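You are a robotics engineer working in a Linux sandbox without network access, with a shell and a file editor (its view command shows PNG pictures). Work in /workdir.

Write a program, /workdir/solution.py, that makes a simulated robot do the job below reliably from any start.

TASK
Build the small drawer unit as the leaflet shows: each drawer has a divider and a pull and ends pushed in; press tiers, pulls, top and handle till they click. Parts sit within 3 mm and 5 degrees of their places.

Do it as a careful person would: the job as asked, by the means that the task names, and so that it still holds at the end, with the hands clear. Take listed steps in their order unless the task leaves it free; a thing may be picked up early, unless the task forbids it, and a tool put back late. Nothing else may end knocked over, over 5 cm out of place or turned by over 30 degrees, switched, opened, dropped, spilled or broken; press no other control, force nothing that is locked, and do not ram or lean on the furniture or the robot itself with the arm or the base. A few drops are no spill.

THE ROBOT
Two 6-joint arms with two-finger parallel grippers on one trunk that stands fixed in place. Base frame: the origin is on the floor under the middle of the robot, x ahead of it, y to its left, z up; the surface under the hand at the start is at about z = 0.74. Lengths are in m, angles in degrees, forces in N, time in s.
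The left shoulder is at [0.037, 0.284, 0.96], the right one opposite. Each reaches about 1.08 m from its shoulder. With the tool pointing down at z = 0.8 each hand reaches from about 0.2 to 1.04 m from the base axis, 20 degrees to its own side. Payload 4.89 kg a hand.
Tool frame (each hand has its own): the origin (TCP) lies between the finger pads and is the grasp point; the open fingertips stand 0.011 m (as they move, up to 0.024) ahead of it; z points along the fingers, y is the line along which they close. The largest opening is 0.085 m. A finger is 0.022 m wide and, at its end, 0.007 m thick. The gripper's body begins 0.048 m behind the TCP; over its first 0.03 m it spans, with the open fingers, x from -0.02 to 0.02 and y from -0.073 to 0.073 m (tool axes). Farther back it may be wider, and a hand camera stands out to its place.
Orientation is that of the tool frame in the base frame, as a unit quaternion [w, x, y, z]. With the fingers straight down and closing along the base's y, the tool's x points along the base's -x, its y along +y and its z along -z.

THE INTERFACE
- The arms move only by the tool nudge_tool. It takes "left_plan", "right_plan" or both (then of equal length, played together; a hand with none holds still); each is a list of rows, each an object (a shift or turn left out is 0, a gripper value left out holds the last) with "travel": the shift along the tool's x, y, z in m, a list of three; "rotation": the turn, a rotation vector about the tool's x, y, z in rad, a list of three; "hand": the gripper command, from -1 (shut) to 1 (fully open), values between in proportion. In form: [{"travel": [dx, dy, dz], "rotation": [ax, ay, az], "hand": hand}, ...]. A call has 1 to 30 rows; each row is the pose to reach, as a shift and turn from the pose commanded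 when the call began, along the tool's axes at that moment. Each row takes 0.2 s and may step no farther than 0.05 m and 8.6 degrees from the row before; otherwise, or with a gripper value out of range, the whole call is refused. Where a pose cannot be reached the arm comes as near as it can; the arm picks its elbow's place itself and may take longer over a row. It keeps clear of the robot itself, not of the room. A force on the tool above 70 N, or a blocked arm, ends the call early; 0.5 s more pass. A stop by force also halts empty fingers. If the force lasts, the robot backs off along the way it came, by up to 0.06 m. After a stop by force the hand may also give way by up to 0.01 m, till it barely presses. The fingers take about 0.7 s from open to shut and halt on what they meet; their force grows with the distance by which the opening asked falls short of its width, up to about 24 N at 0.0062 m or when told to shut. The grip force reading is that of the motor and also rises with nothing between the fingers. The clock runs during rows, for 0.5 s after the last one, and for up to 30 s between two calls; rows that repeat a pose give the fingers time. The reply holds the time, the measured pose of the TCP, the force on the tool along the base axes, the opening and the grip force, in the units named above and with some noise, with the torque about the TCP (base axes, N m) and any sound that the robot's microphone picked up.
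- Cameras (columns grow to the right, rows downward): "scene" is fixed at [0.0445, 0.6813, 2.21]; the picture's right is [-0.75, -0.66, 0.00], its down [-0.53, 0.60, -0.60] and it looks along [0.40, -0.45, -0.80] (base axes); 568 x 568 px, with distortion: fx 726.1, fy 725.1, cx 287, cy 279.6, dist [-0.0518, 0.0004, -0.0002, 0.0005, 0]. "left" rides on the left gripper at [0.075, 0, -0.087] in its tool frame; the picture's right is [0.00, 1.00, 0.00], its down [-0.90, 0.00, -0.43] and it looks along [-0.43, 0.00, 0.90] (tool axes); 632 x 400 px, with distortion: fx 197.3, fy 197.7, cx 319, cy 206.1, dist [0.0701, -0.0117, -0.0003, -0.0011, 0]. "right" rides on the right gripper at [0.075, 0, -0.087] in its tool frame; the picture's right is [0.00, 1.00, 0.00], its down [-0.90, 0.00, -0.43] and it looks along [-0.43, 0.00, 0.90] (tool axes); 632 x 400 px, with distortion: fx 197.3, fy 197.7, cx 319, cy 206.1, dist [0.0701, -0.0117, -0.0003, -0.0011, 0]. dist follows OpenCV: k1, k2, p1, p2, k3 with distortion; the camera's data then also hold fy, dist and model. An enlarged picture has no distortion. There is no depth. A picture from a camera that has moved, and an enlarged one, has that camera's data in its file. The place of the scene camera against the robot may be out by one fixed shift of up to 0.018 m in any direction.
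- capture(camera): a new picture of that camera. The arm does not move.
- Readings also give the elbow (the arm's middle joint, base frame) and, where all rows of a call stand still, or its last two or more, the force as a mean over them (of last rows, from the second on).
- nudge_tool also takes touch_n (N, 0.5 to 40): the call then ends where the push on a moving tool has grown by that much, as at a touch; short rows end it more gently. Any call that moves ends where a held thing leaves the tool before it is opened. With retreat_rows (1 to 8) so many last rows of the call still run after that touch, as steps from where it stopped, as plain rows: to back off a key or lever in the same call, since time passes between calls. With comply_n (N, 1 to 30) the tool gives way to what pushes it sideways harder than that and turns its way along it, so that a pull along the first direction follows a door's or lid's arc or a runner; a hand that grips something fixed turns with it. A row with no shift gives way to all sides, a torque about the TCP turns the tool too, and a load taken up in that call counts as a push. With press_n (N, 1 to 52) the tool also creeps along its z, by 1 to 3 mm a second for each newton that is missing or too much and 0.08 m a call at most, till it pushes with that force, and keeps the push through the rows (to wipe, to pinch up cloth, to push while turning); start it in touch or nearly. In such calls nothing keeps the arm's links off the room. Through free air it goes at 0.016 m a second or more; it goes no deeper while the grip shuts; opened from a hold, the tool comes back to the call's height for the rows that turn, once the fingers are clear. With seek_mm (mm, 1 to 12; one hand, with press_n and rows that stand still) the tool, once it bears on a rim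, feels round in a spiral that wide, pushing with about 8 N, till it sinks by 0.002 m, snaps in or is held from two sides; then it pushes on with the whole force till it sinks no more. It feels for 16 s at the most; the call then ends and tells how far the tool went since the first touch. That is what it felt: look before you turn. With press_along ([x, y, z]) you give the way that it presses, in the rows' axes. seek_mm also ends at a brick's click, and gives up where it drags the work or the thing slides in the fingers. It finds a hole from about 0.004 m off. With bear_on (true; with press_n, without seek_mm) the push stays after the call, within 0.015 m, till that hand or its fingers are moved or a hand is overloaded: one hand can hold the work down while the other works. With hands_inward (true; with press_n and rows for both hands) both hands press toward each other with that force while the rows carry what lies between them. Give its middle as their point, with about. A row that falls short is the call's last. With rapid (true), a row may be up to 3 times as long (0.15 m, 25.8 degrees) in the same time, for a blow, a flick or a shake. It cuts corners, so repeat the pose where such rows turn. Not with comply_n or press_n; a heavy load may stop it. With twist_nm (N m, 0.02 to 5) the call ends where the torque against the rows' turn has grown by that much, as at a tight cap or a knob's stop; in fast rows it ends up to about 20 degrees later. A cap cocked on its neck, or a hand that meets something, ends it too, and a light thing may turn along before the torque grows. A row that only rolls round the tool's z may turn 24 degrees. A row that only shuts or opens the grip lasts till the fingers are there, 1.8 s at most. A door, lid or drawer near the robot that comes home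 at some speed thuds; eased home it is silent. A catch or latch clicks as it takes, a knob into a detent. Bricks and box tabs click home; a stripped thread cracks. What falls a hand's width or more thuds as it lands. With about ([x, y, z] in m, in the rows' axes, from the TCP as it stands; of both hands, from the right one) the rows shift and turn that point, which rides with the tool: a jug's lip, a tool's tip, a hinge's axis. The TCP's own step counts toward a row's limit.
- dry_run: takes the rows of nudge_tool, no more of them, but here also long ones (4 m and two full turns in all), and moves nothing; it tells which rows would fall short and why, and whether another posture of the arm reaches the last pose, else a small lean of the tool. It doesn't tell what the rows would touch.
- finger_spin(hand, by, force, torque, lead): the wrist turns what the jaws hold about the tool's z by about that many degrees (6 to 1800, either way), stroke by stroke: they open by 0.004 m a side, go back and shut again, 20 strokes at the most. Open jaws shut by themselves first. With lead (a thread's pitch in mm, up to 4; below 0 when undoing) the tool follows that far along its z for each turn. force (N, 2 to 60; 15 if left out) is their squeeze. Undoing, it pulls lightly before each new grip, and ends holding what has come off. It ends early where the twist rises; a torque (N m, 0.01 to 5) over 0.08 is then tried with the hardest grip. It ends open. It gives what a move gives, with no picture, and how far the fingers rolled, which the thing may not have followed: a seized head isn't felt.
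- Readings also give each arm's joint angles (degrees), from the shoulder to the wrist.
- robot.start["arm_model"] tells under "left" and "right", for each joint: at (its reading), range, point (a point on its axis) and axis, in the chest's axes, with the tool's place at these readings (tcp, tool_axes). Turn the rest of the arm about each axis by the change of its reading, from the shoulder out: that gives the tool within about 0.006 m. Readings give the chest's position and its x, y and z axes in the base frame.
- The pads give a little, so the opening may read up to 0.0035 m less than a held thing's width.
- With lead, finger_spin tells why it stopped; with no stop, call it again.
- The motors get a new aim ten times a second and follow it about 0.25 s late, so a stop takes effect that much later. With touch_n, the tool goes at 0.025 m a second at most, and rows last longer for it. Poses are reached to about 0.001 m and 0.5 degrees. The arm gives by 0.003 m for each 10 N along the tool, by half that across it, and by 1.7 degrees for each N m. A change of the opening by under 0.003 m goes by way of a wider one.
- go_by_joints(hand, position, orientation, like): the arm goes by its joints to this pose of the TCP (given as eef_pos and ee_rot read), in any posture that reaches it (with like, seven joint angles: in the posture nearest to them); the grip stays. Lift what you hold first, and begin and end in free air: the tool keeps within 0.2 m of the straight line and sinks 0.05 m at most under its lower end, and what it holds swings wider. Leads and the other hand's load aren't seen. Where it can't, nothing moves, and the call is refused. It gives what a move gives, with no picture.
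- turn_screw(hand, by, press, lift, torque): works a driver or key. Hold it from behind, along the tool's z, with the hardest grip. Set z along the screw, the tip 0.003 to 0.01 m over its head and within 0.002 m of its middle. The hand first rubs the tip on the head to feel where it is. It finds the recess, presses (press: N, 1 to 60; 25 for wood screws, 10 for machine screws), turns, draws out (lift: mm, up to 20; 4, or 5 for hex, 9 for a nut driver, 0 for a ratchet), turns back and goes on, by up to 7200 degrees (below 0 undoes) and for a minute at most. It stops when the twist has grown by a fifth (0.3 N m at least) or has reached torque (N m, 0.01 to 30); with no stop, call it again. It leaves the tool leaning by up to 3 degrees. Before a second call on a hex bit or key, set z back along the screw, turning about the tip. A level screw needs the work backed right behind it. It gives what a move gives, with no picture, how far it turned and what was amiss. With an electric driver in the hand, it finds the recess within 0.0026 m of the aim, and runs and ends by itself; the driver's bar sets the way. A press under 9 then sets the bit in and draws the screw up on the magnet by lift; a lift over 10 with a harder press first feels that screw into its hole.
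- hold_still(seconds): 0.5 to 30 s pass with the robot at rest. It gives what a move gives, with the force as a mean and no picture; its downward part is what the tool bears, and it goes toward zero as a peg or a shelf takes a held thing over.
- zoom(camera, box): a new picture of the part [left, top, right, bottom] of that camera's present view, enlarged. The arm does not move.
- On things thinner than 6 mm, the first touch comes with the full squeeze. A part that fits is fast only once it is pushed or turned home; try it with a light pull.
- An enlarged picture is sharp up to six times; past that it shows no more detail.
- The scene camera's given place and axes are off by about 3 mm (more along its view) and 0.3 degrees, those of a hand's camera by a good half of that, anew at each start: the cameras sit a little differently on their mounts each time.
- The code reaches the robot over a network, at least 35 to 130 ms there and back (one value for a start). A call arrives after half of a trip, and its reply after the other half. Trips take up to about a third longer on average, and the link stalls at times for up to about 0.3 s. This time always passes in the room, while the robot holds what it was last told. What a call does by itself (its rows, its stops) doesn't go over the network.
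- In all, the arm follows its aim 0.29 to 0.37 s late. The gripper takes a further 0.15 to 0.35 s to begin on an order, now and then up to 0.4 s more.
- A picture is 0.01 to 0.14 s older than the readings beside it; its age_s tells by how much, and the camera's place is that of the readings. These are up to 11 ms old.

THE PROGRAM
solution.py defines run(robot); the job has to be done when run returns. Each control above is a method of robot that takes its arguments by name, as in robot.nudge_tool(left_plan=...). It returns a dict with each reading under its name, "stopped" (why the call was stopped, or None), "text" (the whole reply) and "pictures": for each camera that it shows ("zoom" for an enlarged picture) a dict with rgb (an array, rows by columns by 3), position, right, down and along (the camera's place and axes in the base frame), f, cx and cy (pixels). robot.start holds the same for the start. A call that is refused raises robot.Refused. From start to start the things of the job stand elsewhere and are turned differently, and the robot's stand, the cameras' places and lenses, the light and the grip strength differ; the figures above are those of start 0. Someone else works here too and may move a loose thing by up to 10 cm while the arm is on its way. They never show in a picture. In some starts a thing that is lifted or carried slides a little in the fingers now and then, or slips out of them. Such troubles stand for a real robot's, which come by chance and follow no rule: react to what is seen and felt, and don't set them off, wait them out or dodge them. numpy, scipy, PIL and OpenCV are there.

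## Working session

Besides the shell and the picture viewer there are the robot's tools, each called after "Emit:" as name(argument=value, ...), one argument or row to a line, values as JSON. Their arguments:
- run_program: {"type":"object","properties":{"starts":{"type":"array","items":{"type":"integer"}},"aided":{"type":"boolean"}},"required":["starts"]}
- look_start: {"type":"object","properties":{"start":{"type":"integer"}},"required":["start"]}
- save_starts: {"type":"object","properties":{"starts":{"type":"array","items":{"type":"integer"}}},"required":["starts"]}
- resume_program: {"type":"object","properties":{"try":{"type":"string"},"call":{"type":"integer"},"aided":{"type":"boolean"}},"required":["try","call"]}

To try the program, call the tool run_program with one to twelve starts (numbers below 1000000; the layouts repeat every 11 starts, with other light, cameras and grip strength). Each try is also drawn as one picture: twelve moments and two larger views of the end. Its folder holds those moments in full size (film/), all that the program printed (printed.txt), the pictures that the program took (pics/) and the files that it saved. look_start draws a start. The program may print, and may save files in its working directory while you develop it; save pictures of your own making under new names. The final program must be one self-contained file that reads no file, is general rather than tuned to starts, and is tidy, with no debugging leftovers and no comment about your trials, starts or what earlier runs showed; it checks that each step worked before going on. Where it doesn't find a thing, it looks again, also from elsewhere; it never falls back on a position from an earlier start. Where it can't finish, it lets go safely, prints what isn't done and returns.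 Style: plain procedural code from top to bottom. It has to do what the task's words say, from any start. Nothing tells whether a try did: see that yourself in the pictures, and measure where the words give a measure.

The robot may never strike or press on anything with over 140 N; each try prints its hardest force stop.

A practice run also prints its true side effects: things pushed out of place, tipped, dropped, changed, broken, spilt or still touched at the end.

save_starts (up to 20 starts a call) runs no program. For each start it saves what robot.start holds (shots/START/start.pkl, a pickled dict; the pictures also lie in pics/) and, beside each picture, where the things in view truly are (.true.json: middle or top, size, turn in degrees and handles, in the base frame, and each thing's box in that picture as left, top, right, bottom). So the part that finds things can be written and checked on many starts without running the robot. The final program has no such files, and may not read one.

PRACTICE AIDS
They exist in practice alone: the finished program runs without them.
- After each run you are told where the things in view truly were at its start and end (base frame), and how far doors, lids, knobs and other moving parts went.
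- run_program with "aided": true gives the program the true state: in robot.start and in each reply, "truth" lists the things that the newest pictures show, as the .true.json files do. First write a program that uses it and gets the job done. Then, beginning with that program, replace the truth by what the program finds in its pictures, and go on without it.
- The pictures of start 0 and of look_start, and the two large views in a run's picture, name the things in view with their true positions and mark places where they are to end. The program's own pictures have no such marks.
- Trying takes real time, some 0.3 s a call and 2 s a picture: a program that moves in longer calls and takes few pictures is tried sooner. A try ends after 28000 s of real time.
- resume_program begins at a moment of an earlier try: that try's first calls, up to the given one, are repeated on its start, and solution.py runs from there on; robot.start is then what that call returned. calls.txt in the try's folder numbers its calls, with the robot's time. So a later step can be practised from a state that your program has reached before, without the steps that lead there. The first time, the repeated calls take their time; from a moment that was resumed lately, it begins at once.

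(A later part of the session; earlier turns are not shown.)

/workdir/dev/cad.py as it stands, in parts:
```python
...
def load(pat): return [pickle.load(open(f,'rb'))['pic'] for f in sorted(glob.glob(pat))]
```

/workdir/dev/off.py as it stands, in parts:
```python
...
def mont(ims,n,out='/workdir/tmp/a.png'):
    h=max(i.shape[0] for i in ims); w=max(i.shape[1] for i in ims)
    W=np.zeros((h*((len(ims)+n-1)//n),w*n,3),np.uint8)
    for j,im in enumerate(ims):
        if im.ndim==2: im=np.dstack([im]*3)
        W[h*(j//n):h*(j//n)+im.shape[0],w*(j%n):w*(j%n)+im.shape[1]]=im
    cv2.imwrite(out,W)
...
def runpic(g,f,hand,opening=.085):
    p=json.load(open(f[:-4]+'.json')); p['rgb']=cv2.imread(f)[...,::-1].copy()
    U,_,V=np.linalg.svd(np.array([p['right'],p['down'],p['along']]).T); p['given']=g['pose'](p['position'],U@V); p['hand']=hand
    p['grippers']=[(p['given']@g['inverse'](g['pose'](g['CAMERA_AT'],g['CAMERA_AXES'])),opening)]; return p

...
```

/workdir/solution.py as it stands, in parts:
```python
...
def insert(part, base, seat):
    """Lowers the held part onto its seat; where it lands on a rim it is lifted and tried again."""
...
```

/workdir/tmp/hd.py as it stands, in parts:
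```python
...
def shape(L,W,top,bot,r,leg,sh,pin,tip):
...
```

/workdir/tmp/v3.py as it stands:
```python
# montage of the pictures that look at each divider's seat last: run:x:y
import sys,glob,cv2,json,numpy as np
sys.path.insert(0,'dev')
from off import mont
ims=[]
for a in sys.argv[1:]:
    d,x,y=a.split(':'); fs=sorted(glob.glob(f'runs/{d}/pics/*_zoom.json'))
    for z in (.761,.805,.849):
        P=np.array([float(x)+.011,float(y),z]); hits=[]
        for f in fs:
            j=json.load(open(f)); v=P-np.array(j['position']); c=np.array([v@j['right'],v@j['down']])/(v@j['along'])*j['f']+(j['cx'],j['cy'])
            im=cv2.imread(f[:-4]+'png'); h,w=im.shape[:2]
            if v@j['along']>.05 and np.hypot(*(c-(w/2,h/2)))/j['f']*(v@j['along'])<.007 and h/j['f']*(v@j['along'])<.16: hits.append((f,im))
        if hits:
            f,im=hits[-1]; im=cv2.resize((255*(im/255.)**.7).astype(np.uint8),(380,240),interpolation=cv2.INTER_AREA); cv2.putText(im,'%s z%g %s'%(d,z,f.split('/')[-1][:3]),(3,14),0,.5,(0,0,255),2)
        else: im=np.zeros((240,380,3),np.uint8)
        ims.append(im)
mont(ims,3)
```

Emit:
run_program(
  starts=[86,87,88,89,90,91,92,93,94,95,96],
)

```text
start 86: the program ran to its end; ended at 617 s after 315 calls; force stops 0; side effects: none; picture: runs/041_start86/film.png
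truly, at the start (base frame, m): grey tier middle [0.873, -0.123, 0.765], turned -84.0 degrees; frosted drawer middle [0.668, -0.256, 0.758], turned 174.0 degrees; drawer divider middle [0.81, 0.227, 0.761], turned -79.0 degrees; frosted drawer middle [0.776, -0.412, 0.758], turned -114.0 degrees; drawer divider middle [0.844, 0.234, 0.761], turned -79.0 degrees; frosted drawer middle [0.947, -0.266, 0.758], turned -93.0 degrees; drawer divider middle [0.878, 0.241, 0.761], turned -79.0 degrees; purple tier middle [0.678, 0.179, 0.765], turned 26.0 degrees; yellow tier middle [0.688, -0.097, 0.765], turned 4.0 degrees; top tray middle [0.867, 0.05, 0.748], turned -151.0 degrees; carry handle middle [0.924, 0.238, 0.776], turned -100.0 degrees; drawer pull middle [1.123, -0.372, 0.749], turned 34.0 degrees; drawer pull middle [0.972, -0.398, 0.749], turned 47.0 degrees; drawer pull middle [0.844, -0.3, 0.749], turned -72.0 degrees; boxwood sprig middle [0.667, 0.387, 0.771], turned -90.0 degrees; boxwood sprig middle [0.721, 0.387, 0.771], turned -90.0 degrees
truly, at the end (base frame, m): grey tier middle [0.738, -0.041, 0.765], turned -90.0 degrees; frosted drawer middle [0.736, -0.041, 0.849], turned -90.0 degrees; drawer divider middle [0.748, -0.04, 0.849], turned -90.0 degrees; frosted drawer middle [0.737, -0.04, 0.805], turned -90.0 degrees; drawer divider middle [0.749, -0.04, 0.761], turned -90.0 degrees; frosted drawer middle [0.737, -0.04, 0.761], turned -90.0 degrees; drawer divider middle [0.749, -0.04, 0.805], turned -90.0 degrees; purple tier middle [0.738, -0.041, 0.809], turned -90.0 degrees; yellow tier middle [0.738, -0.041, 0.853], turned -90.0 degrees; top tray middle [0.738, -0.041, 0.881], turned -90.0 degrees; carry handle middle [0.738,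 -0.041, 0.897], turned -90.0 degrees; drawer pull middle [0.666, -0.041, 0.859], turned -89.0 degrees; drawer pull middle [0.667, -0.04, 0.814], turned -90.0 degrees; drawer pull middle [0.667, -0.041, 0.77], turned -90.0 degrees; boxwood sprig middle [0.667, 0.387, 0.771], turned -90.0 degrees; yellow grass sprig middle [0.667, 0.453, 0.771], turned -90.0 degrees
Done.

start 87: the program ran to its end; ended at 653 s after 332 calls; force stops 0; side effects: none; picture: runs/041_start87/film.png
truly, at the start (base frame, m): grey tier middle [0.866, -0.099, 0.765], turned -98.0 degrees; frosted drawer middle [0.69, -0.252, 0.758], turned -84.0 degrees; drawer divider middle [0.83, 0.212, 0.761], turned -95.0 degrees; frosted drawer middle [0.745, -0.392, 0.758], turned -168.0 degrees; drawer divider middle [0.865, 0.209, 0.761], turned -95.0 degrees; frosted drawer middle [0.903, -0.292, 0.758], turned 147.0 degrees; drawer divider middle [0.9, 0.206, 0.761], turned -95.0 degrees; purple tier middle [0.7, 0.127, 0.765], turned 111.0 degrees; yellow tier middle [0.69, -0.045, 0.765], turned 83.0 degrees; top tray middle [0.873, 0.062, 0.748], turned -95.0 degrees; carry handle middle [0.937, 0.203, 0.767], turned -95.0 degrees; drawer pull middle [0.693, -0.16, 0.749], turned 168.0 degrees; drawer pull middle [0.93, -0.434, 0.749], turned 172.0 degrees; drawer pull middle [1.024, -0.472, 0.749], turned -156.0 degrees; yellow grass sprig middle [0.667, 0.453, 0.771], turned -90.0 degrees; thumb nut middle [0.667, 0.62, 0.75], turned 180.0 degrees
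truly, at the end (base frame, m): grey tier middle [0.733, -0.046, 0.765], turned -90.0 degrees; frosted drawer middle [0.731, -0.047, 0.761], turned -90.0 degrees; frosted drawer middle [0.731, -0.046, 0.805], turned -90.0 degrees; frosted drawer middle [0.732, -0.046, 0.849], turned -90.0 degrees; purple tier middle [0.733, -0.046, 0.809], turned -90.0 degrees; yellow tier middle [0.733, -0.046, 0.853], turned -90.0 degrees; top tray middle [0.733, -0.046, 0.881], turned -90.0 degrees; carry handle middle [0.733, -0.046, 0.897], turned -90.0 degrees; drawer pull middle [0.661, -0.046, 0.814], turned -91.0 degrees; drawer pull middle [0.661, -0.047, 0.77], turned -89.0 degrees; drawer pull middle [0.662, -0.046, 0.859], turned -89.0 degrees; boxwood sprig middle [0.667, 0.387, 0.771], turned -90.0 degrees; yellow grass sprig middle [0.667, 0.453, 0.771], turned -90.0 degrees; boxwood sprig middle [0.721, 0.387, 0.771], turned -90.0 degrees; purple flower sprig middle [0.721, 0.453, 0.771], turned -90.0 degrees; yellow grass sprig middle [0.775, 0.387, 0.771], turned -90.0 degrees
Trouble: the yellow tier could not be lifted
Done.

start 88: the program ran to its end; ended at 615 s after 312 calls; force stops 0; side effects: none; picture: runs/041_start88/film.png
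truly, at the start (base frame, m): grey tier middle [0.856, -0.133, 0.765], turned 89.0 degrees; frosted drawer middle [0.709, -0.208, 0.758], turned -89.0 degrees; drawer divider middle [0.822, 0.253, 0.761], turned -94.0 degrees; frosted drawer middle [0.731, -0.409, 0.758], turned -36.0 degrees; drawer divider middle [0.857, 0.25, 0.761], turned -94.0 degrees; frosted drawer middle [0.885, -0.324, 0.758], turned 175.0 degrees; drawer divider middle [0.892, 0.248, 0.761], turned -94.0 degrees; purple tier middle [0.699, 0.245, 0.765], turned 116.0 degrees; yellow tier middle [0.687, -0.035, 0.765], turned -18.0 degrees; top tray middle [0.879, 0.099, 0.748], turned 98.0 degrees; carry handle middle [0.929, 0.245, 0.767], turned -94.0 degrees; drawer pull middle [0.955, -0.478, 0.749], turned -18.0 degrees; drawer pull middle [0.968, -0.369, 0.749], turned -72.0 degrees; drawer pull middle [1.016, -0.222, 0.749], turned -178.0 degrees
truly, at the end (base frame, m): grey tier middle [0.75, -0.026, 0.765], turned -91.0 degrees; frosted drawer middle [0.748, -0.026, 0.761], turned -91.0 degrees; frosted drawer middle [0.749, -0.025, 0.849], turned -91.0 degrees; frosted drawer middle [0.749, -0.025, 0.805], turned -91.0 degrees; purple tier middle [0.75, -0.026, 0.809], turned -91.0 degrees; yellow tier middle [0.75, -0.026, 0.853], turned -91.0 degrees; top tray middle [0.75, -0.026, 0.881], turned 89.0 degrees; carry handle middle [0.75, -0.026, 0.897], turned -91.0 degrees; drawer pull middle [0.679, -0.025, 0.77], turned -91.0 degrees; drawer pull middle [0.679, -0.025, 0.814], turned -91.0 degrees; drawer pull middle [0.679, -0.024, 0.859], turned -91.0 degrees; boxwood sprig middle [0.667, 0.387, 0.771], turned -90.0 degrees; yellow grass sprig middle [0.667, 0.453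, 0.771], turned -90.0 degrees; boxwood sprig middle [0.721, 0.387, 0.771], turned -90.0 degrees; purple flower sprig middle [0.721, 0.453, 0.771], turned -90.0 degrees; yellow grass sprig middle [0.775, 0.387, 0.771], turned -90.0 degrees
Trouble: the drawer 2 is not where it was
Done.

start 89: the program ran to its end; ended at 773 s after 385 calls; force stops 0; side effects: none; picture: runs/041_start89/film.png
truly, at the start (base frame, m): grey tier middle [0.909, -0.115, 0.765], turned -79.0 degrees; frosted drawer middle [0.718, -0.18, 0.758], turned -161.0 degrees; drawer divider middle [0.855, 0.232, 0.761], turned -76.0 degrees; frosted drawer middle [0.71, -0.41, 0.758], turned 78.0 degrees; drawer divider middle [0.889, 0.24, 0.761], turned -76.0 degrees; frosted drawer middle [0.934, -0.249, 0.758], turned -87.0 degrees; drawer divider middle [0.923, 0.249, 0.761], turned -76.0 degrees; purple tier middle [0.719, 0.232, 0.765], turned -52.0 degrees; yellow tier middle [0.711, 0.026, 0.765], turned -32.0 degrees; top tray middle [0.908, 0.062, 0.748], turned 25.0 degrees; carry handle middle [0.959, 0.257, 0.767], turned -76.0 degrees; drawer pull middle [0.923, -0.393, 0.749], turned 91.0 degrees; drawer pull middle [0.863, -0.435, 0.749], turned 165.0 degrees; drawer pull middle [0.991, -0.393, 0.749], turned -9.0 degrees; boxwood sprig middle [0.667, 0.387, 0.771], turned -90.0 degrees; boxwood sprig middle [0.721, 0.387, 0.771], turned -90.0 degrees
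truly, at the end (base frame, m): grey tier middle [0.75, -0.02, 0.765], turned -90.0 degrees; frosted drawer middle [0.749, -0.02, 0.849], turned -90.0 degrees; drawer divider middle [0.761, -0.019, 0.805], turned -90.0 degrees; frosted drawer middle [0.749, -0.019, 0.805], turned -90.0 degrees; drawer divider middle [0.761, -0.019, 0.761], turned -90.0 degrees; frosted drawer middle [0.749, -0.02, 0.761], turned -90.0 degrees; drawer divider middle [0.761, -0.019, 0.849], turned -90.0 degrees; purple tier middle [0.75, -0.02, 0.809], turned -90.0 degrees; yellow tier middle [0.75, -0.02, 0.853], turned -90.0 degrees; top tray middle [0.75, -0.02, 0.881], turned 90.0 degrees; carry handle middle [0.75, -0.02, 0.897], turned -90.0 degrees; drawer pull middle [0.679, -0.02, 0.814], turned -90.0 degrees; drawer pull middle [0.679, -0.02, 0.77], turned -89.0 degrees; drawer pull middle [0.679, -0.02, 0.859], turned -89.0 degrees; boxwood sprig middle [0.667, 0.387, 0.771], turned -90.0 degrees; yellow grass sprig middle [0.667, 0.453, 0.771], turned -90.0 degrees
Trouble: the left hand was stopped on its way: stopped in row 9 (left hand): the held thing left the tool; the commanded pose is now the measured one
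Trouble: the right hand was stopped on its way: stopped in row 1 (right hand): the held thing left the tool; the commanded pose is now the measured one
Done.

start 90: the program ran to its end; ended at 744 s after 355 calls; force stops 0; side effects: none; picture: runs/041_start90/film.png
truly, at the start (base frame, m): grey tier middle [0.803, -0.103, 0.765], turned 172.0 degrees; frosted drawer middle [0.752, -0.294, 0.758], turned 40.0 degrees; drawer divider middle [0.868, 0.234, 0.761], turned -83.0 degrees; frosted drawer middle [0.752, -0.449, 0.758], turned -74.0 degrees; drawer divider middle [0.903, 0.238, 0.761], turned -83.0 degrees; frosted drawer middle [0.964, -0.106, 0.758], turned 113.0 degrees; drawer divider middle [0.938, 0.242, 0.761], turned -83.0 degrees; purple tier middle [0.748, 0.268, 0.765], turned -168.0 degrees; yellow tier middle [0.778, 0.096, 0.765], turned -86.0 degrees; top tray middle [0.989, 0.061, 0.748], turned -100.0 degrees; carry handle middle [0.974, 0.246, 0.767], turned -83.0 degrees; drawer pull middle [0.879, -0.226, 0.749], turned 53.0 degrees; drawer pull middle [0.96, -0.258, 0.749], turned 125.0 degrees; drawer pull middle [0.866, -0.311, 0.749], turned 149.0 degrees
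truly, at the end (base frame, m): grey tier middle [0.803, -0.046, 0.765], turned -90.0 degrees; frosted drawer middle [0.801, -0.047, 0.805], turned -90.0 degrees; frosted drawer middle [0.801, -0.046, 0.761], turned -90.0 degrees; frosted drawer middle [0.801, -0.046, 0.849], turned -90.0 degrees; drawer divider middle [0.813, -0.046, 0.849], turned -90.0 degrees; purple tier middle [0.803, -0.046, 0.809], turned -90.0 degrees; yellow tier middle [0.803, -0.046, 0.853], turned -90.0 degrees; top tray middle [0.803, -0.046, 0.881], turned -90.0 degrees; carry handle middle [0.803, -0.046, 0.897], turned -90.0 degrees; drawer pull middle [0.731, -0.047, 0.814], turned -90.0 degrees; drawer pull middle [0.732, -0.046, 0.859], turned -90.0 degrees; drawer pull middle [0.732, -0.046, 0.77], turned -90.0 degrees; boxwood sprig middle [0.717, 0.387, 0.771], turned -90.0 degrees; yellow grass sprig middle [0.717, 0.453, 0.771], turned -90.0 degrees; boxwood sprig middle [0.771, 0.387, 0.771], turned -90.0 degrees; purple flower sprig middle [0.771, 0.453, 0.771], turned -90.0 degrees
Trouble: the drawer 2 is not where it was
Trouble: the drawer 2 faces the other way
Done.

start 91: the program ran to its end; ended at 587 s after 293 calls; force stops 0; side effects: none; picture: runs/041_start91/film.png
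truly, at the start (base frame, m): grey tier middle [0.873, -0.08, 0.765], turned -99.0 degrees; frosted drawer middle [0.692, -0.124, 0.758], turned 155.0 degrees; drawer divider middle [0.822, 0.212, 0.761], turned -89.0 degrees; frosted drawer middle [0.879, -0.438, 0.758], turned 74.0 degrees; drawer divider middle [0.857, 0.212, 0.761], turned -89.0 degrees; frosted drawer middle [0.855, -0.294, 0.758], turned 87.0 degrees; drawer divider middle [0.892, 0.213, 0.761], turned -89.0 degrees; purple tier middle [0.71, 0.24, 0.765], turned 5.0 degrees; yellow tier middle [0.671, 0.056, 0.765], turned -15.0 degrees; top tray middle [0.852, 0.081, 0.748], turned 92.0 degrees; carry handle middle [0.929, 0.214, 0.767], turned -89.0 degrees; drawer pull middle [0.703, -0.417, 0.749], turned -56.0 degrees; drawer pull middle [0.726, -0.344, 0.749], turned -167.0 degrees; drawer pull middle [0.991, -0.318, 0.749], turned -114.0 degrees; boxwood sprig middle [0.667, 0.387, 0.771], turned -90.0 degrees; boxwood sprig middle [0.721, 0.387, 0.771], turned -90.0 degrees
truly, at the end (base frame, m): grey tier middle [0.71, 0.024, 0.765], turned -91.0 degrees; frosted drawer middle [0.707, 0.025, 0.761], turned -91.0 degrees; drawer divider middle [0.721, 0.024, 0.805], turned -91.0 degrees; frosted drawer middle [0.708, 0.025, 0.849], turned -91.0 degrees; drawer divider middle [0.719, 0.025, 0.761], turned -91.0 degrees; frosted drawer middle [0.709, 0.025, 0.805], turned -91.0 degrees; drawer divider middle [0.72, 0.025, 0.849], turned -91.0 degrees; purple tier middle [0.71, 0.024, 0.809], turned -91.0 degrees; yellow tier middle [0.71, 0.024, 0.853], turned -91.0 degrees; top tray middle [0.71, 0.024, 0.881], turned 89.0 degrees; carry handle middle [0.71, 0.024, 0.897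], turned -91.0 degrees; drawer pull middle [0.639, 0.026, 0.814], turned -91.0 degrees; drawer pull middle [0.638, 0.026, 0.77], turned -91.0 degrees; drawer pull middle [0.638, 0.026, 0.859], turned -90.0 degrees; boxwood sprig middle [0.667, 0.387, 0.771], turned -90.0 degrees; yellow grass sprig middle [0.667, 0.453, 0.771], turned -90.0 degrees
Done.

start 92: the program ran to its end; ended at 733 s after 359 calls; force stops 0; side effects: none; picture: runs/041_start92/film.png
truly, at the start (base frame, m): grey tier middle [0.915, -0.143, 0.765], turned -105.0 degrees; frosted drawer middle [0.705, -0.256, 0.758], turned -28.0 degrees; drawer divider middle [0.867, 0.235, 0.761], turned -105.0 degrees; frosted drawer middle [0.777, -0.422, 0.758], turned -6.0 degrees; drawer divider middle [0.901, 0.226, 0.761], turned -105.0 degrees; frosted drawer middle [0.915, -0.284, 0.758], turned -86.0 degrees; drawer divider middle [0.935, 0.217, 0.761], turned -105.0 degrees; purple tier middle [0.698, 0.131, 0.765], turned -22.0 degrees; yellow tier middle [0.692, -0.075, 0.765], turned 39.0 degrees; top tray middle [0.895, 0.028, 0.748], turned 173.0 degrees; carry handle middle [0.981, 0.22, 0.776], turned -136.0 degrees; drawer pull middle [1.066, -0.31, 0.749], turned -92.0 degrees; drawer pull middle [0.898, -0.397, 0.749], turned 56.0 degrees; drawer pull middle [0.664, -0.466, 0.749], turned -36.0 degrees; boxwood sprig middle [0.667, 0.387, 0.771], turned -90.0 degrees; boxwood sprig middle [0.721, 0.387, 0.771], turned -90.0 degrees
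truly, at the end (base frame, m): grey tier middle [0.749, -0.033, 0.765], turned -90.0 degrees; frosted drawer middle [0.747, -0.033, 0.805], turned -90.0 degrees; drawer divider middle [0.759, -0.034, 0.805], turned -90.0 degrees; frosted drawer middle [0.747, -0.033, 0.849], turned -90.0 degrees; drawer divider middle [0.759, -0.033, 0.761], turned -90.0 degrees; frosted drawer middle [0.747, -0.033, 0.761], turned -90.0 degrees; drawer divider middle [0.759, -0.033, 0.849], turned -90.0 degrees; purple tier middle [0.749, -0.033, 0.809], turned -90.0 degrees; yellow tier middle [0.749, -0.033, 0.853], turned -90.0 degrees; top tray middle [0.749, -0.033, 0.881], turned -90.0 degrees; carry handle middle [0.749, -0.033, 0.897], turned -90.0 degrees; drawer pull middle [0.677, -0.032, 0.859], turned -91.0 degrees; drawer pull middle [0.678, -0.033, 0.814], turned -90.0 degrees; drawer pull middle [0.677, -0.033, 0.77], turned -90.0 degrees; boxwood sprig middle [0.667, 0.387, 0.771], turned -90.0 degrees; yellow grass sprig middle [0.667, 0.453, 0.771], turned -90.0 degrees
Trouble: the divider 1 could not be lifted
Trouble: the drawer 2 could not be lifted
Done.

start 93: the program ran to its end; ended at 632 s after 309 calls; force stops 0; side effects: none; picture: runs/041_start93/film.png
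truly, at the start (base frame, m): grey tier middle [0.701, -0.099, 0.765], turned -75.0 degrees; frosted drawer middle [0.689, -0.264, 0.758], turned -91.0 degrees; drawer divider middle [0.841, 0.255, 0.761], turned -109.0 degrees; frosted drawer middle [0.73, -0.409, 0.758], turned -93.0 degrees; drawer divider middle [0.874, 0.243, 0.761], turned -109.0 degrees; frosted drawer middle [0.922, -0.136, 0.758], turned -104.0 degrees; drawer divider middle [0.907, 0.232, 0.761], turned -109.0 degrees; purple tier middle [0.702, 0.262, 0.765], turned 124.0 degrees; yellow tier middle [0.711, 0.077, 0.765], turned -88.0 degrees; top tray middle [0.917, 0.053, 0.748], turned 27.0 degrees; carry handle middle [0.942, 0.22, 0.767], turned -109.0 degrees; drawer pull middle [0.857, -0.347, 0.749], turned -113.0 degrees; drawer pull middle [0.986, -0.263, 0.749], turned 68.0 degrees; drawer pull middle [0.897, -0.283, 0.749], turned -148.0 degrees; boxwood sprig middle [0.667, 0.387, 0.771], turned -90.0 degrees; boxwood sprig middle [0.721, 0.387, 0.771], turned -90.0 degrees
truly, at the end (base frame, m): grey tier middle [0.747, -0.062, 0.765], turned -91.0 degrees; frosted drawer middle [0.745, -0.062, 0.761], turned -90.0 degrees; drawer divider middle [0.757, -0.062, 0.849], turned -91.0 degrees; frosted drawer middle [0.746, -0.062, 0.805], turned -91.0 degrees; drawer divider middle [0.758, -0.062, 0.805], turned -90.0 degrees; frosted drawer middle [0.746, -0.062, 0.849], turned -91.0 degrees; drawer divider middle [0.757, -0.062, 0.761], turned -90.0 degrees; purple tier middle [0.747, -0.062, 0.809], turned -90.0 degrees; yellow tier middle [0.747, -0.062, 0.853], turned -91.0 degrees; top tray middle [0.747, -0.062, 0.881], turned 89.0 degrees; carry handle middle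 [0.747, -0.062, 0.897], turned -90.0 degrees; drawer pull middle [0.676, -0.062, 0.77], turned -90.0 degrees; drawer pull middle [0.676, -0.061, 0.859], turned -90.0 degrees; drawer pull middle [0.676, -0.061, 0.814], turned -90.0 degrees; boxwood sprig middle [0.667, 0.387, 0.771], turned -90.0 degrees; yellow grass sprig middle [0.667, 0.453, 0.771], turned -90.0 degrees
Done.

start 94: the program ran to its end; ended at 616 s after 304 calls; force stops 0; side effects: none; picture: runs/041_start94/film.png
truly, at the start (base frame, m): grey tier middle [0.883, -0.127, 0.765], turned -99.0 degrees; frosted drawer middle [0.708, -0.289, 0.758], turned -81.0 degrees; drawer divider middle [0.838, 0.203, 0.761], turned -80.0 degrees; frosted drawer middle [0.851, -0.434, 0.758], turned 81.0 degrees; drawer divider middle [0.873, 0.209, 0.761], turned -80.0 degrees; frosted drawer middle [0.923, -0.284, 0.758], turned -93.0 degrees; drawer divider middle [0.907, 0.215, 0.761], turned -80.0 degrees; purple tier middle [0.715, 0.07, 0.765], turned 73.0 degrees; yellow tier middle [0.702, -0.114, 0.765], turned 61.0 degrees; top tray middle [0.953, 0.031, 0.748], turned -95.0 degrees; carry handle middle [0.944, 0.221, 0.767], turned -80.0 degrees; drawer pull middle [0.996, -0.367, 0.749], turned 169.0 degrees; drawer pull middle [0.722, -0.445, 0.749], turned -28.0 degrees; drawer pull middle [0.661, -0.384, 0.749], turned 141.0 degrees; boxwood sprig middle [0.721, 0.387, 0.771], turned -90.0 degrees; boxwood sprig middle [0.667, 0.387, 0.771], turned -90.0 degrees
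truly, at the end (base frame, m): grey tier middle [0.749, 0.035, 0.765], turned -90.0 degrees; frosted drawer middle [0.748, 0.035, 0.805], turned -90.0 degrees; drawer divider middle [0.76, 0.035, 0.849], turned -90.0 degrees; frosted drawer middle [0.748, 0.035, 0.849], turned -90.0 degrees; drawer divider middle [0.76, 0.035, 0.805], turned -90.0 degrees; frosted drawer middle [0.748, 0.036, 0.761], turned -90.0 degrees; drawer divider middle [0.76, 0.035, 0.761], turned -90.0 degrees; purple tier middle [0.749, 0.035, 0.809], turned -90.0 degrees; yellow tier middle [0.749, 0.035, 0.853], turned -90.0 degrees; top tray middle [0.749, 0.035, 0.881], turned -90.0 degrees; carry handle middle [0.749, 0.035, 0.897], turned -90.0 degrees; drawer pull middle [0.678, 0.035, 0.859], turned -90.0 degrees; drawer pull middle [0.678, 0.035, 0.814], turned -90.0 degrees; drawer pull middle [0.678, 0.035, 0.77], turned -90.0 degrees; boxwood sprig middle [0.667, 0.387, 0.771], turned -90.0 degrees; yellow grass sprig middle [0.667, 0.453, 0.771], turned -90.0 degrees
Done.

start 95: the program ran to its end; ended at 705 s after 360 calls; force stops 0; side effects: none; picture: runs/041_start95/film.png
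truly, at the start (base frame, m): grey tier middle [0.868, -0.141, 0.765], turned -90.0 degrees; frosted drawer middle [0.702, -0.116, 0.758], turned 92.0 degrees; drawer divider middle [0.866, 0.197, 0.761], turned -75.0 degrees; frosted drawer middle [0.699, -0.423, 0.758], turned -100.0 degrees; drawer divider middle [0.9, 0.206, 0.761], turned -75.0 degrees; frosted drawer middle [0.872, -0.3, 0.758], turned 84.0 degrees; drawer divider middle [0.934, 0.215, 0.761], turned -75.0 degrees; purple tier middle [0.709, 0.198, 0.765], turned -94.0 degrees; yellow tier middle [0.728, 0.04, 0.765], turned -86.0 degrees; top tray middle [0.908, 0.035, 0.748], turned 32.0 degrees; carry handle middle [0.969, 0.225, 0.767], turned -75.0 degrees; drawer pull middle [0.921, -0.388, 0.749], turned -170.0 degrees; drawer pull middle [0.715, -0.331, 0.749], turned -167.0 degrees; drawer pull middle [1.001, -0.216, 0.749], turned -104.0 degrees; boxwood sprig middle [0.667, 0.387, 0.771], turned -90.0 degrees; boxwood sprig middle [0.721, 0.387, 0.771], turned -90.0 degrees
truly, at the end (base frame, m): grey tier middle [0.749, 0.008, 0.765], turned -90.0 degrees; frosted drawer middle [0.748, 0.008, 0.805], turned -90.0 degrees; drawer divider middle [0.76, 0.008, 0.805], turned -90.0 degrees; frosted drawer middle [0.748, 0.009, 0.761], turned -90.0 degrees; drawer divider middle [0.76, 0.009, 0.761], turned -90.0 degrees; frosted drawer middle [0.748, 0.008, 0.849], turned -90.0 degrees; drawer divider middle [0.76, 0.008, 0.849], turned -90.0 degrees; purple tier middle [0.749, 0.008, 0.809], turned -90.0 degrees; yellow tier middle [0.749, 0.008, 0.853], turned -90.0 degrees; top tray middle [0.749, 0.008, 0.881], turned 90.0 degrees; carry handle middle [0.749, 0.008, 0.897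], turned -90.0 degrees; drawer pull middle [0.678, 0.008, 0.814], turned -89.0 degrees; drawer pull middle [0.678, 0.008, 0.77], turned -90.0 degrees; drawer pull middle [0.678, 0.008, 0.859], turned -91.0 degrees; boxwood sprig middle [0.667, 0.387, 0.771], turned -90.0 degrees; yellow grass sprig middle [0.667, 0.453, 0.771], turned -90.0 degrees
Trouble: the right hand was stopped on its way: stopped in row 8 (right hand): the held thing left the tool; the commanded pose is now the measured one
Trouble: the right hand was stopped on its way: stopped in row 11 (right hand): the held thing left the tool; the commanded pose is now the measured one
Done.

start 96: the program ran to its end; ended at 672 s after 336 calls; force stops 0; side effects: none; picture: runs/041_start96/film.png
truly, at the start (base frame, m): grey tier middle [0.896, -0.171, 0.765], turned -91.0 degrees; frosted drawer middle [0.737, -0.243, 0.758], turned 80.0 degrees; drawer divider middle [0.865, 0.134, 0.761], turned -99.0 degrees; frosted drawer middle [0.713, -0.485, 0.758], turned 174.0 degrees; drawer divider middle [0.9, 0.129, 0.761], turned -99.0 degrees; frosted drawer middle [0.952, -0.325, 0.758], turned 8.0 degrees; drawer divider middle [0.935, 0.124, 0.761], turned -99.0 degrees; purple tier middle [0.742, 0.206, 0.765], turned 113.0 degrees; yellow tier middle [0.754, -0.026, 0.765], turned 80.0 degrees; top tray middle [1.015, -0.016, 0.748], turned -5.0 degrees; carry handle middle [0.971, 0.118, 0.767], turned -99.0 degrees; drawer pull middle [0.874, -0.47, 0.749], turned 69.0 degrees; drawer pull middle [0.885, -0.524, 0.749], turned -125.0 degrees; drawer pull middle [0.85, -0.369, 0.749], turned 53.0 degrees; yellow grass sprig middle [0.717, 0.403, 0.771], turned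 -90.0 degrees; thumb nut middle [0.717, 0.57, 0.75], turned 180.0 degrees
truly, at the end (base frame, m): grey tier middle [0.802, -0.003, 0.765], turned -91.0 degrees; frosted drawer middle [0.801, -0.003, 0.805], turned -91.0 degrees; frosted drawer middle [0.801, -0.003, 0.761], turned -91.0 degrees; frosted drawer middle [0.801, -0.002, 0.849], turned -91.0 degrees; purple tier middle [0.802, -0.003, 0.809], turned -91.0 degrees; yellow tier middle [0.802, -0.003, 0.853], turned -91.0 degrees; top tray middle [0.802, -0.003, 0.881], turned 89.0 degrees; carry handle middle [0.802, -0.003, 0.897], turned -91.0 degrees; drawer pull middle [0.731, -0.002, 0.814], turned -91.0 degrees; drawer pull middle [0.731, -0.002, 0.77], turned -92.0 degrees; drawer pull middle [0.731, -0.002, 0.859], turned -91.0 degrees; yellow grass sprig middle [0.717, 0.403, 0.771], turned -90.0 degrees; boxwood sprig middle [0.717, 0.337, 0.771], turned -90.0 degrees; purple flower sprig middle [0.771, 0.403, 0.771], turned -90.0 degrees; boxwood sprig middle [0.771, 0.337, 0.771], turned -90.0 degrees; white flower sprig middle [0.825, 0.403, 0.771], turned -90.0 degrees
Trouble: the left hand could not give way
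Done.
```

```bash
cd /workdir && cmp solution.py runs/041_start96/solution.py && echo same-as-run && python tmp/lint.py && python tmp/v3.py 041_start87:0.730:-0.046 041_start88:0.747:-0.026 041_start90:0.800:-0.046 041_start96:0.799:-0.003
```

```text
same-as-run
unused ['run']
2248 lines
```

View /workdir/tmp/a.png

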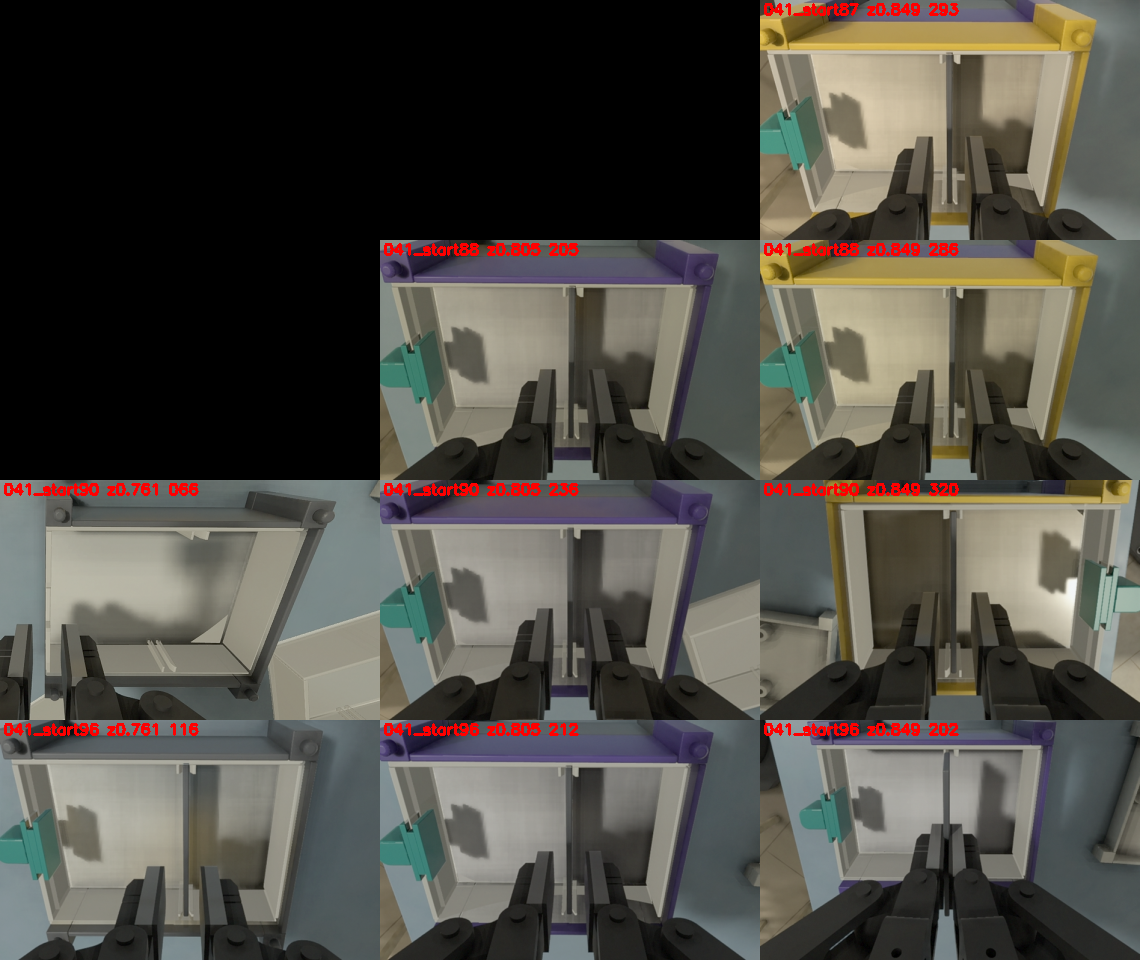

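```bash
cd /workdir && cat > tmp/v5.py <<'E'
import sys,glob,cv2,json,numpy as np
sys.path.insert(0,'dev')
from off import mont
ims=[]
for d,x,y,z in (('87',.733,-.046,.761),('87',.733,-.046,.805),('88',.75,-.026,.761),('90',.803,-.046,.761),('96',.802,-.003,.849)):
    P=np.array([x+.005,y,z]); hits=[]
    for f in sorted(glob.glob(f'runs/041_start{d}/pics/*_zoom.json')):
        j=json.load(open(f)); v=P-np.array(j['position']); s=v@j['along']; c=np.array([v@j['right'],v@j['down']])/s*j['f']+(j['cx'],j['cy'])
        im=cv2.imread(f[:-4]+'png'); h,w=im.shape[:2]
        if s>.05 and np.hypot(*(c-(w/2,h/2)))/j['f']*s<.014 and h/j['f']*s<.17: hits.append((f,im))
    row=[]
    for f,im in hits[-4:]:
        im=cv2.resize((255*(im/255.)**.7).astype(np.uint8),(380,240),interpolation=cv2.INTER_AREA); cv2.putText(im,'%s z%g %s'%(d,z,f.split('/')[-1][:3]),(3,14),0,.5,(0,0,255),2); row.append(im)
    ims+=row+[np.zeros((240,380,3),np.uint8)]*(4-len(row))
mont(ims,4)
E
python tmp/v5.py; cmp solution.py runs/041_start96/solution.py && echo same-as-run; grep -n -E "open\(|pickle|truth|imwrite|^import|^from" solution.py
```

```text
same-as-run
8:import collections
9:import functools
10:import itertools
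12:import cv2
13:import numpy as np
14:from scipy import ndimage
15:from scipy.optimize import least_squares
16:from scipy.spatial.transform import Rotation
```

View /workdir/tmp/a.png

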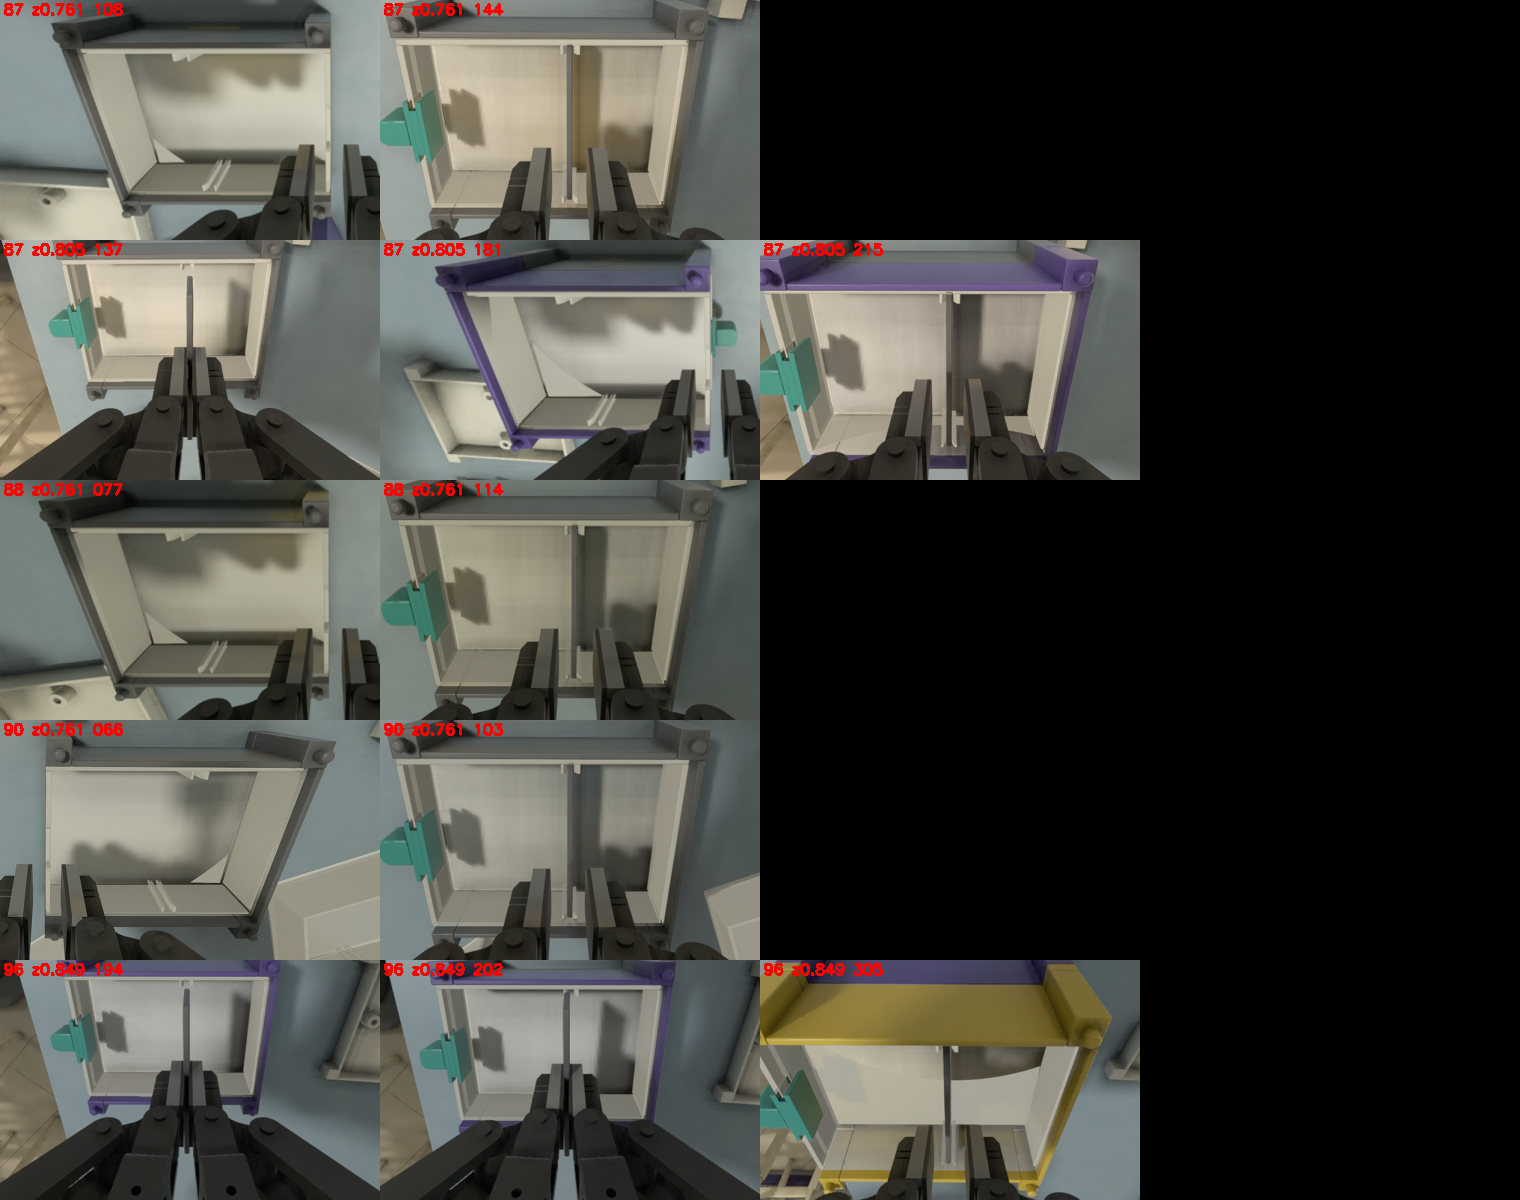

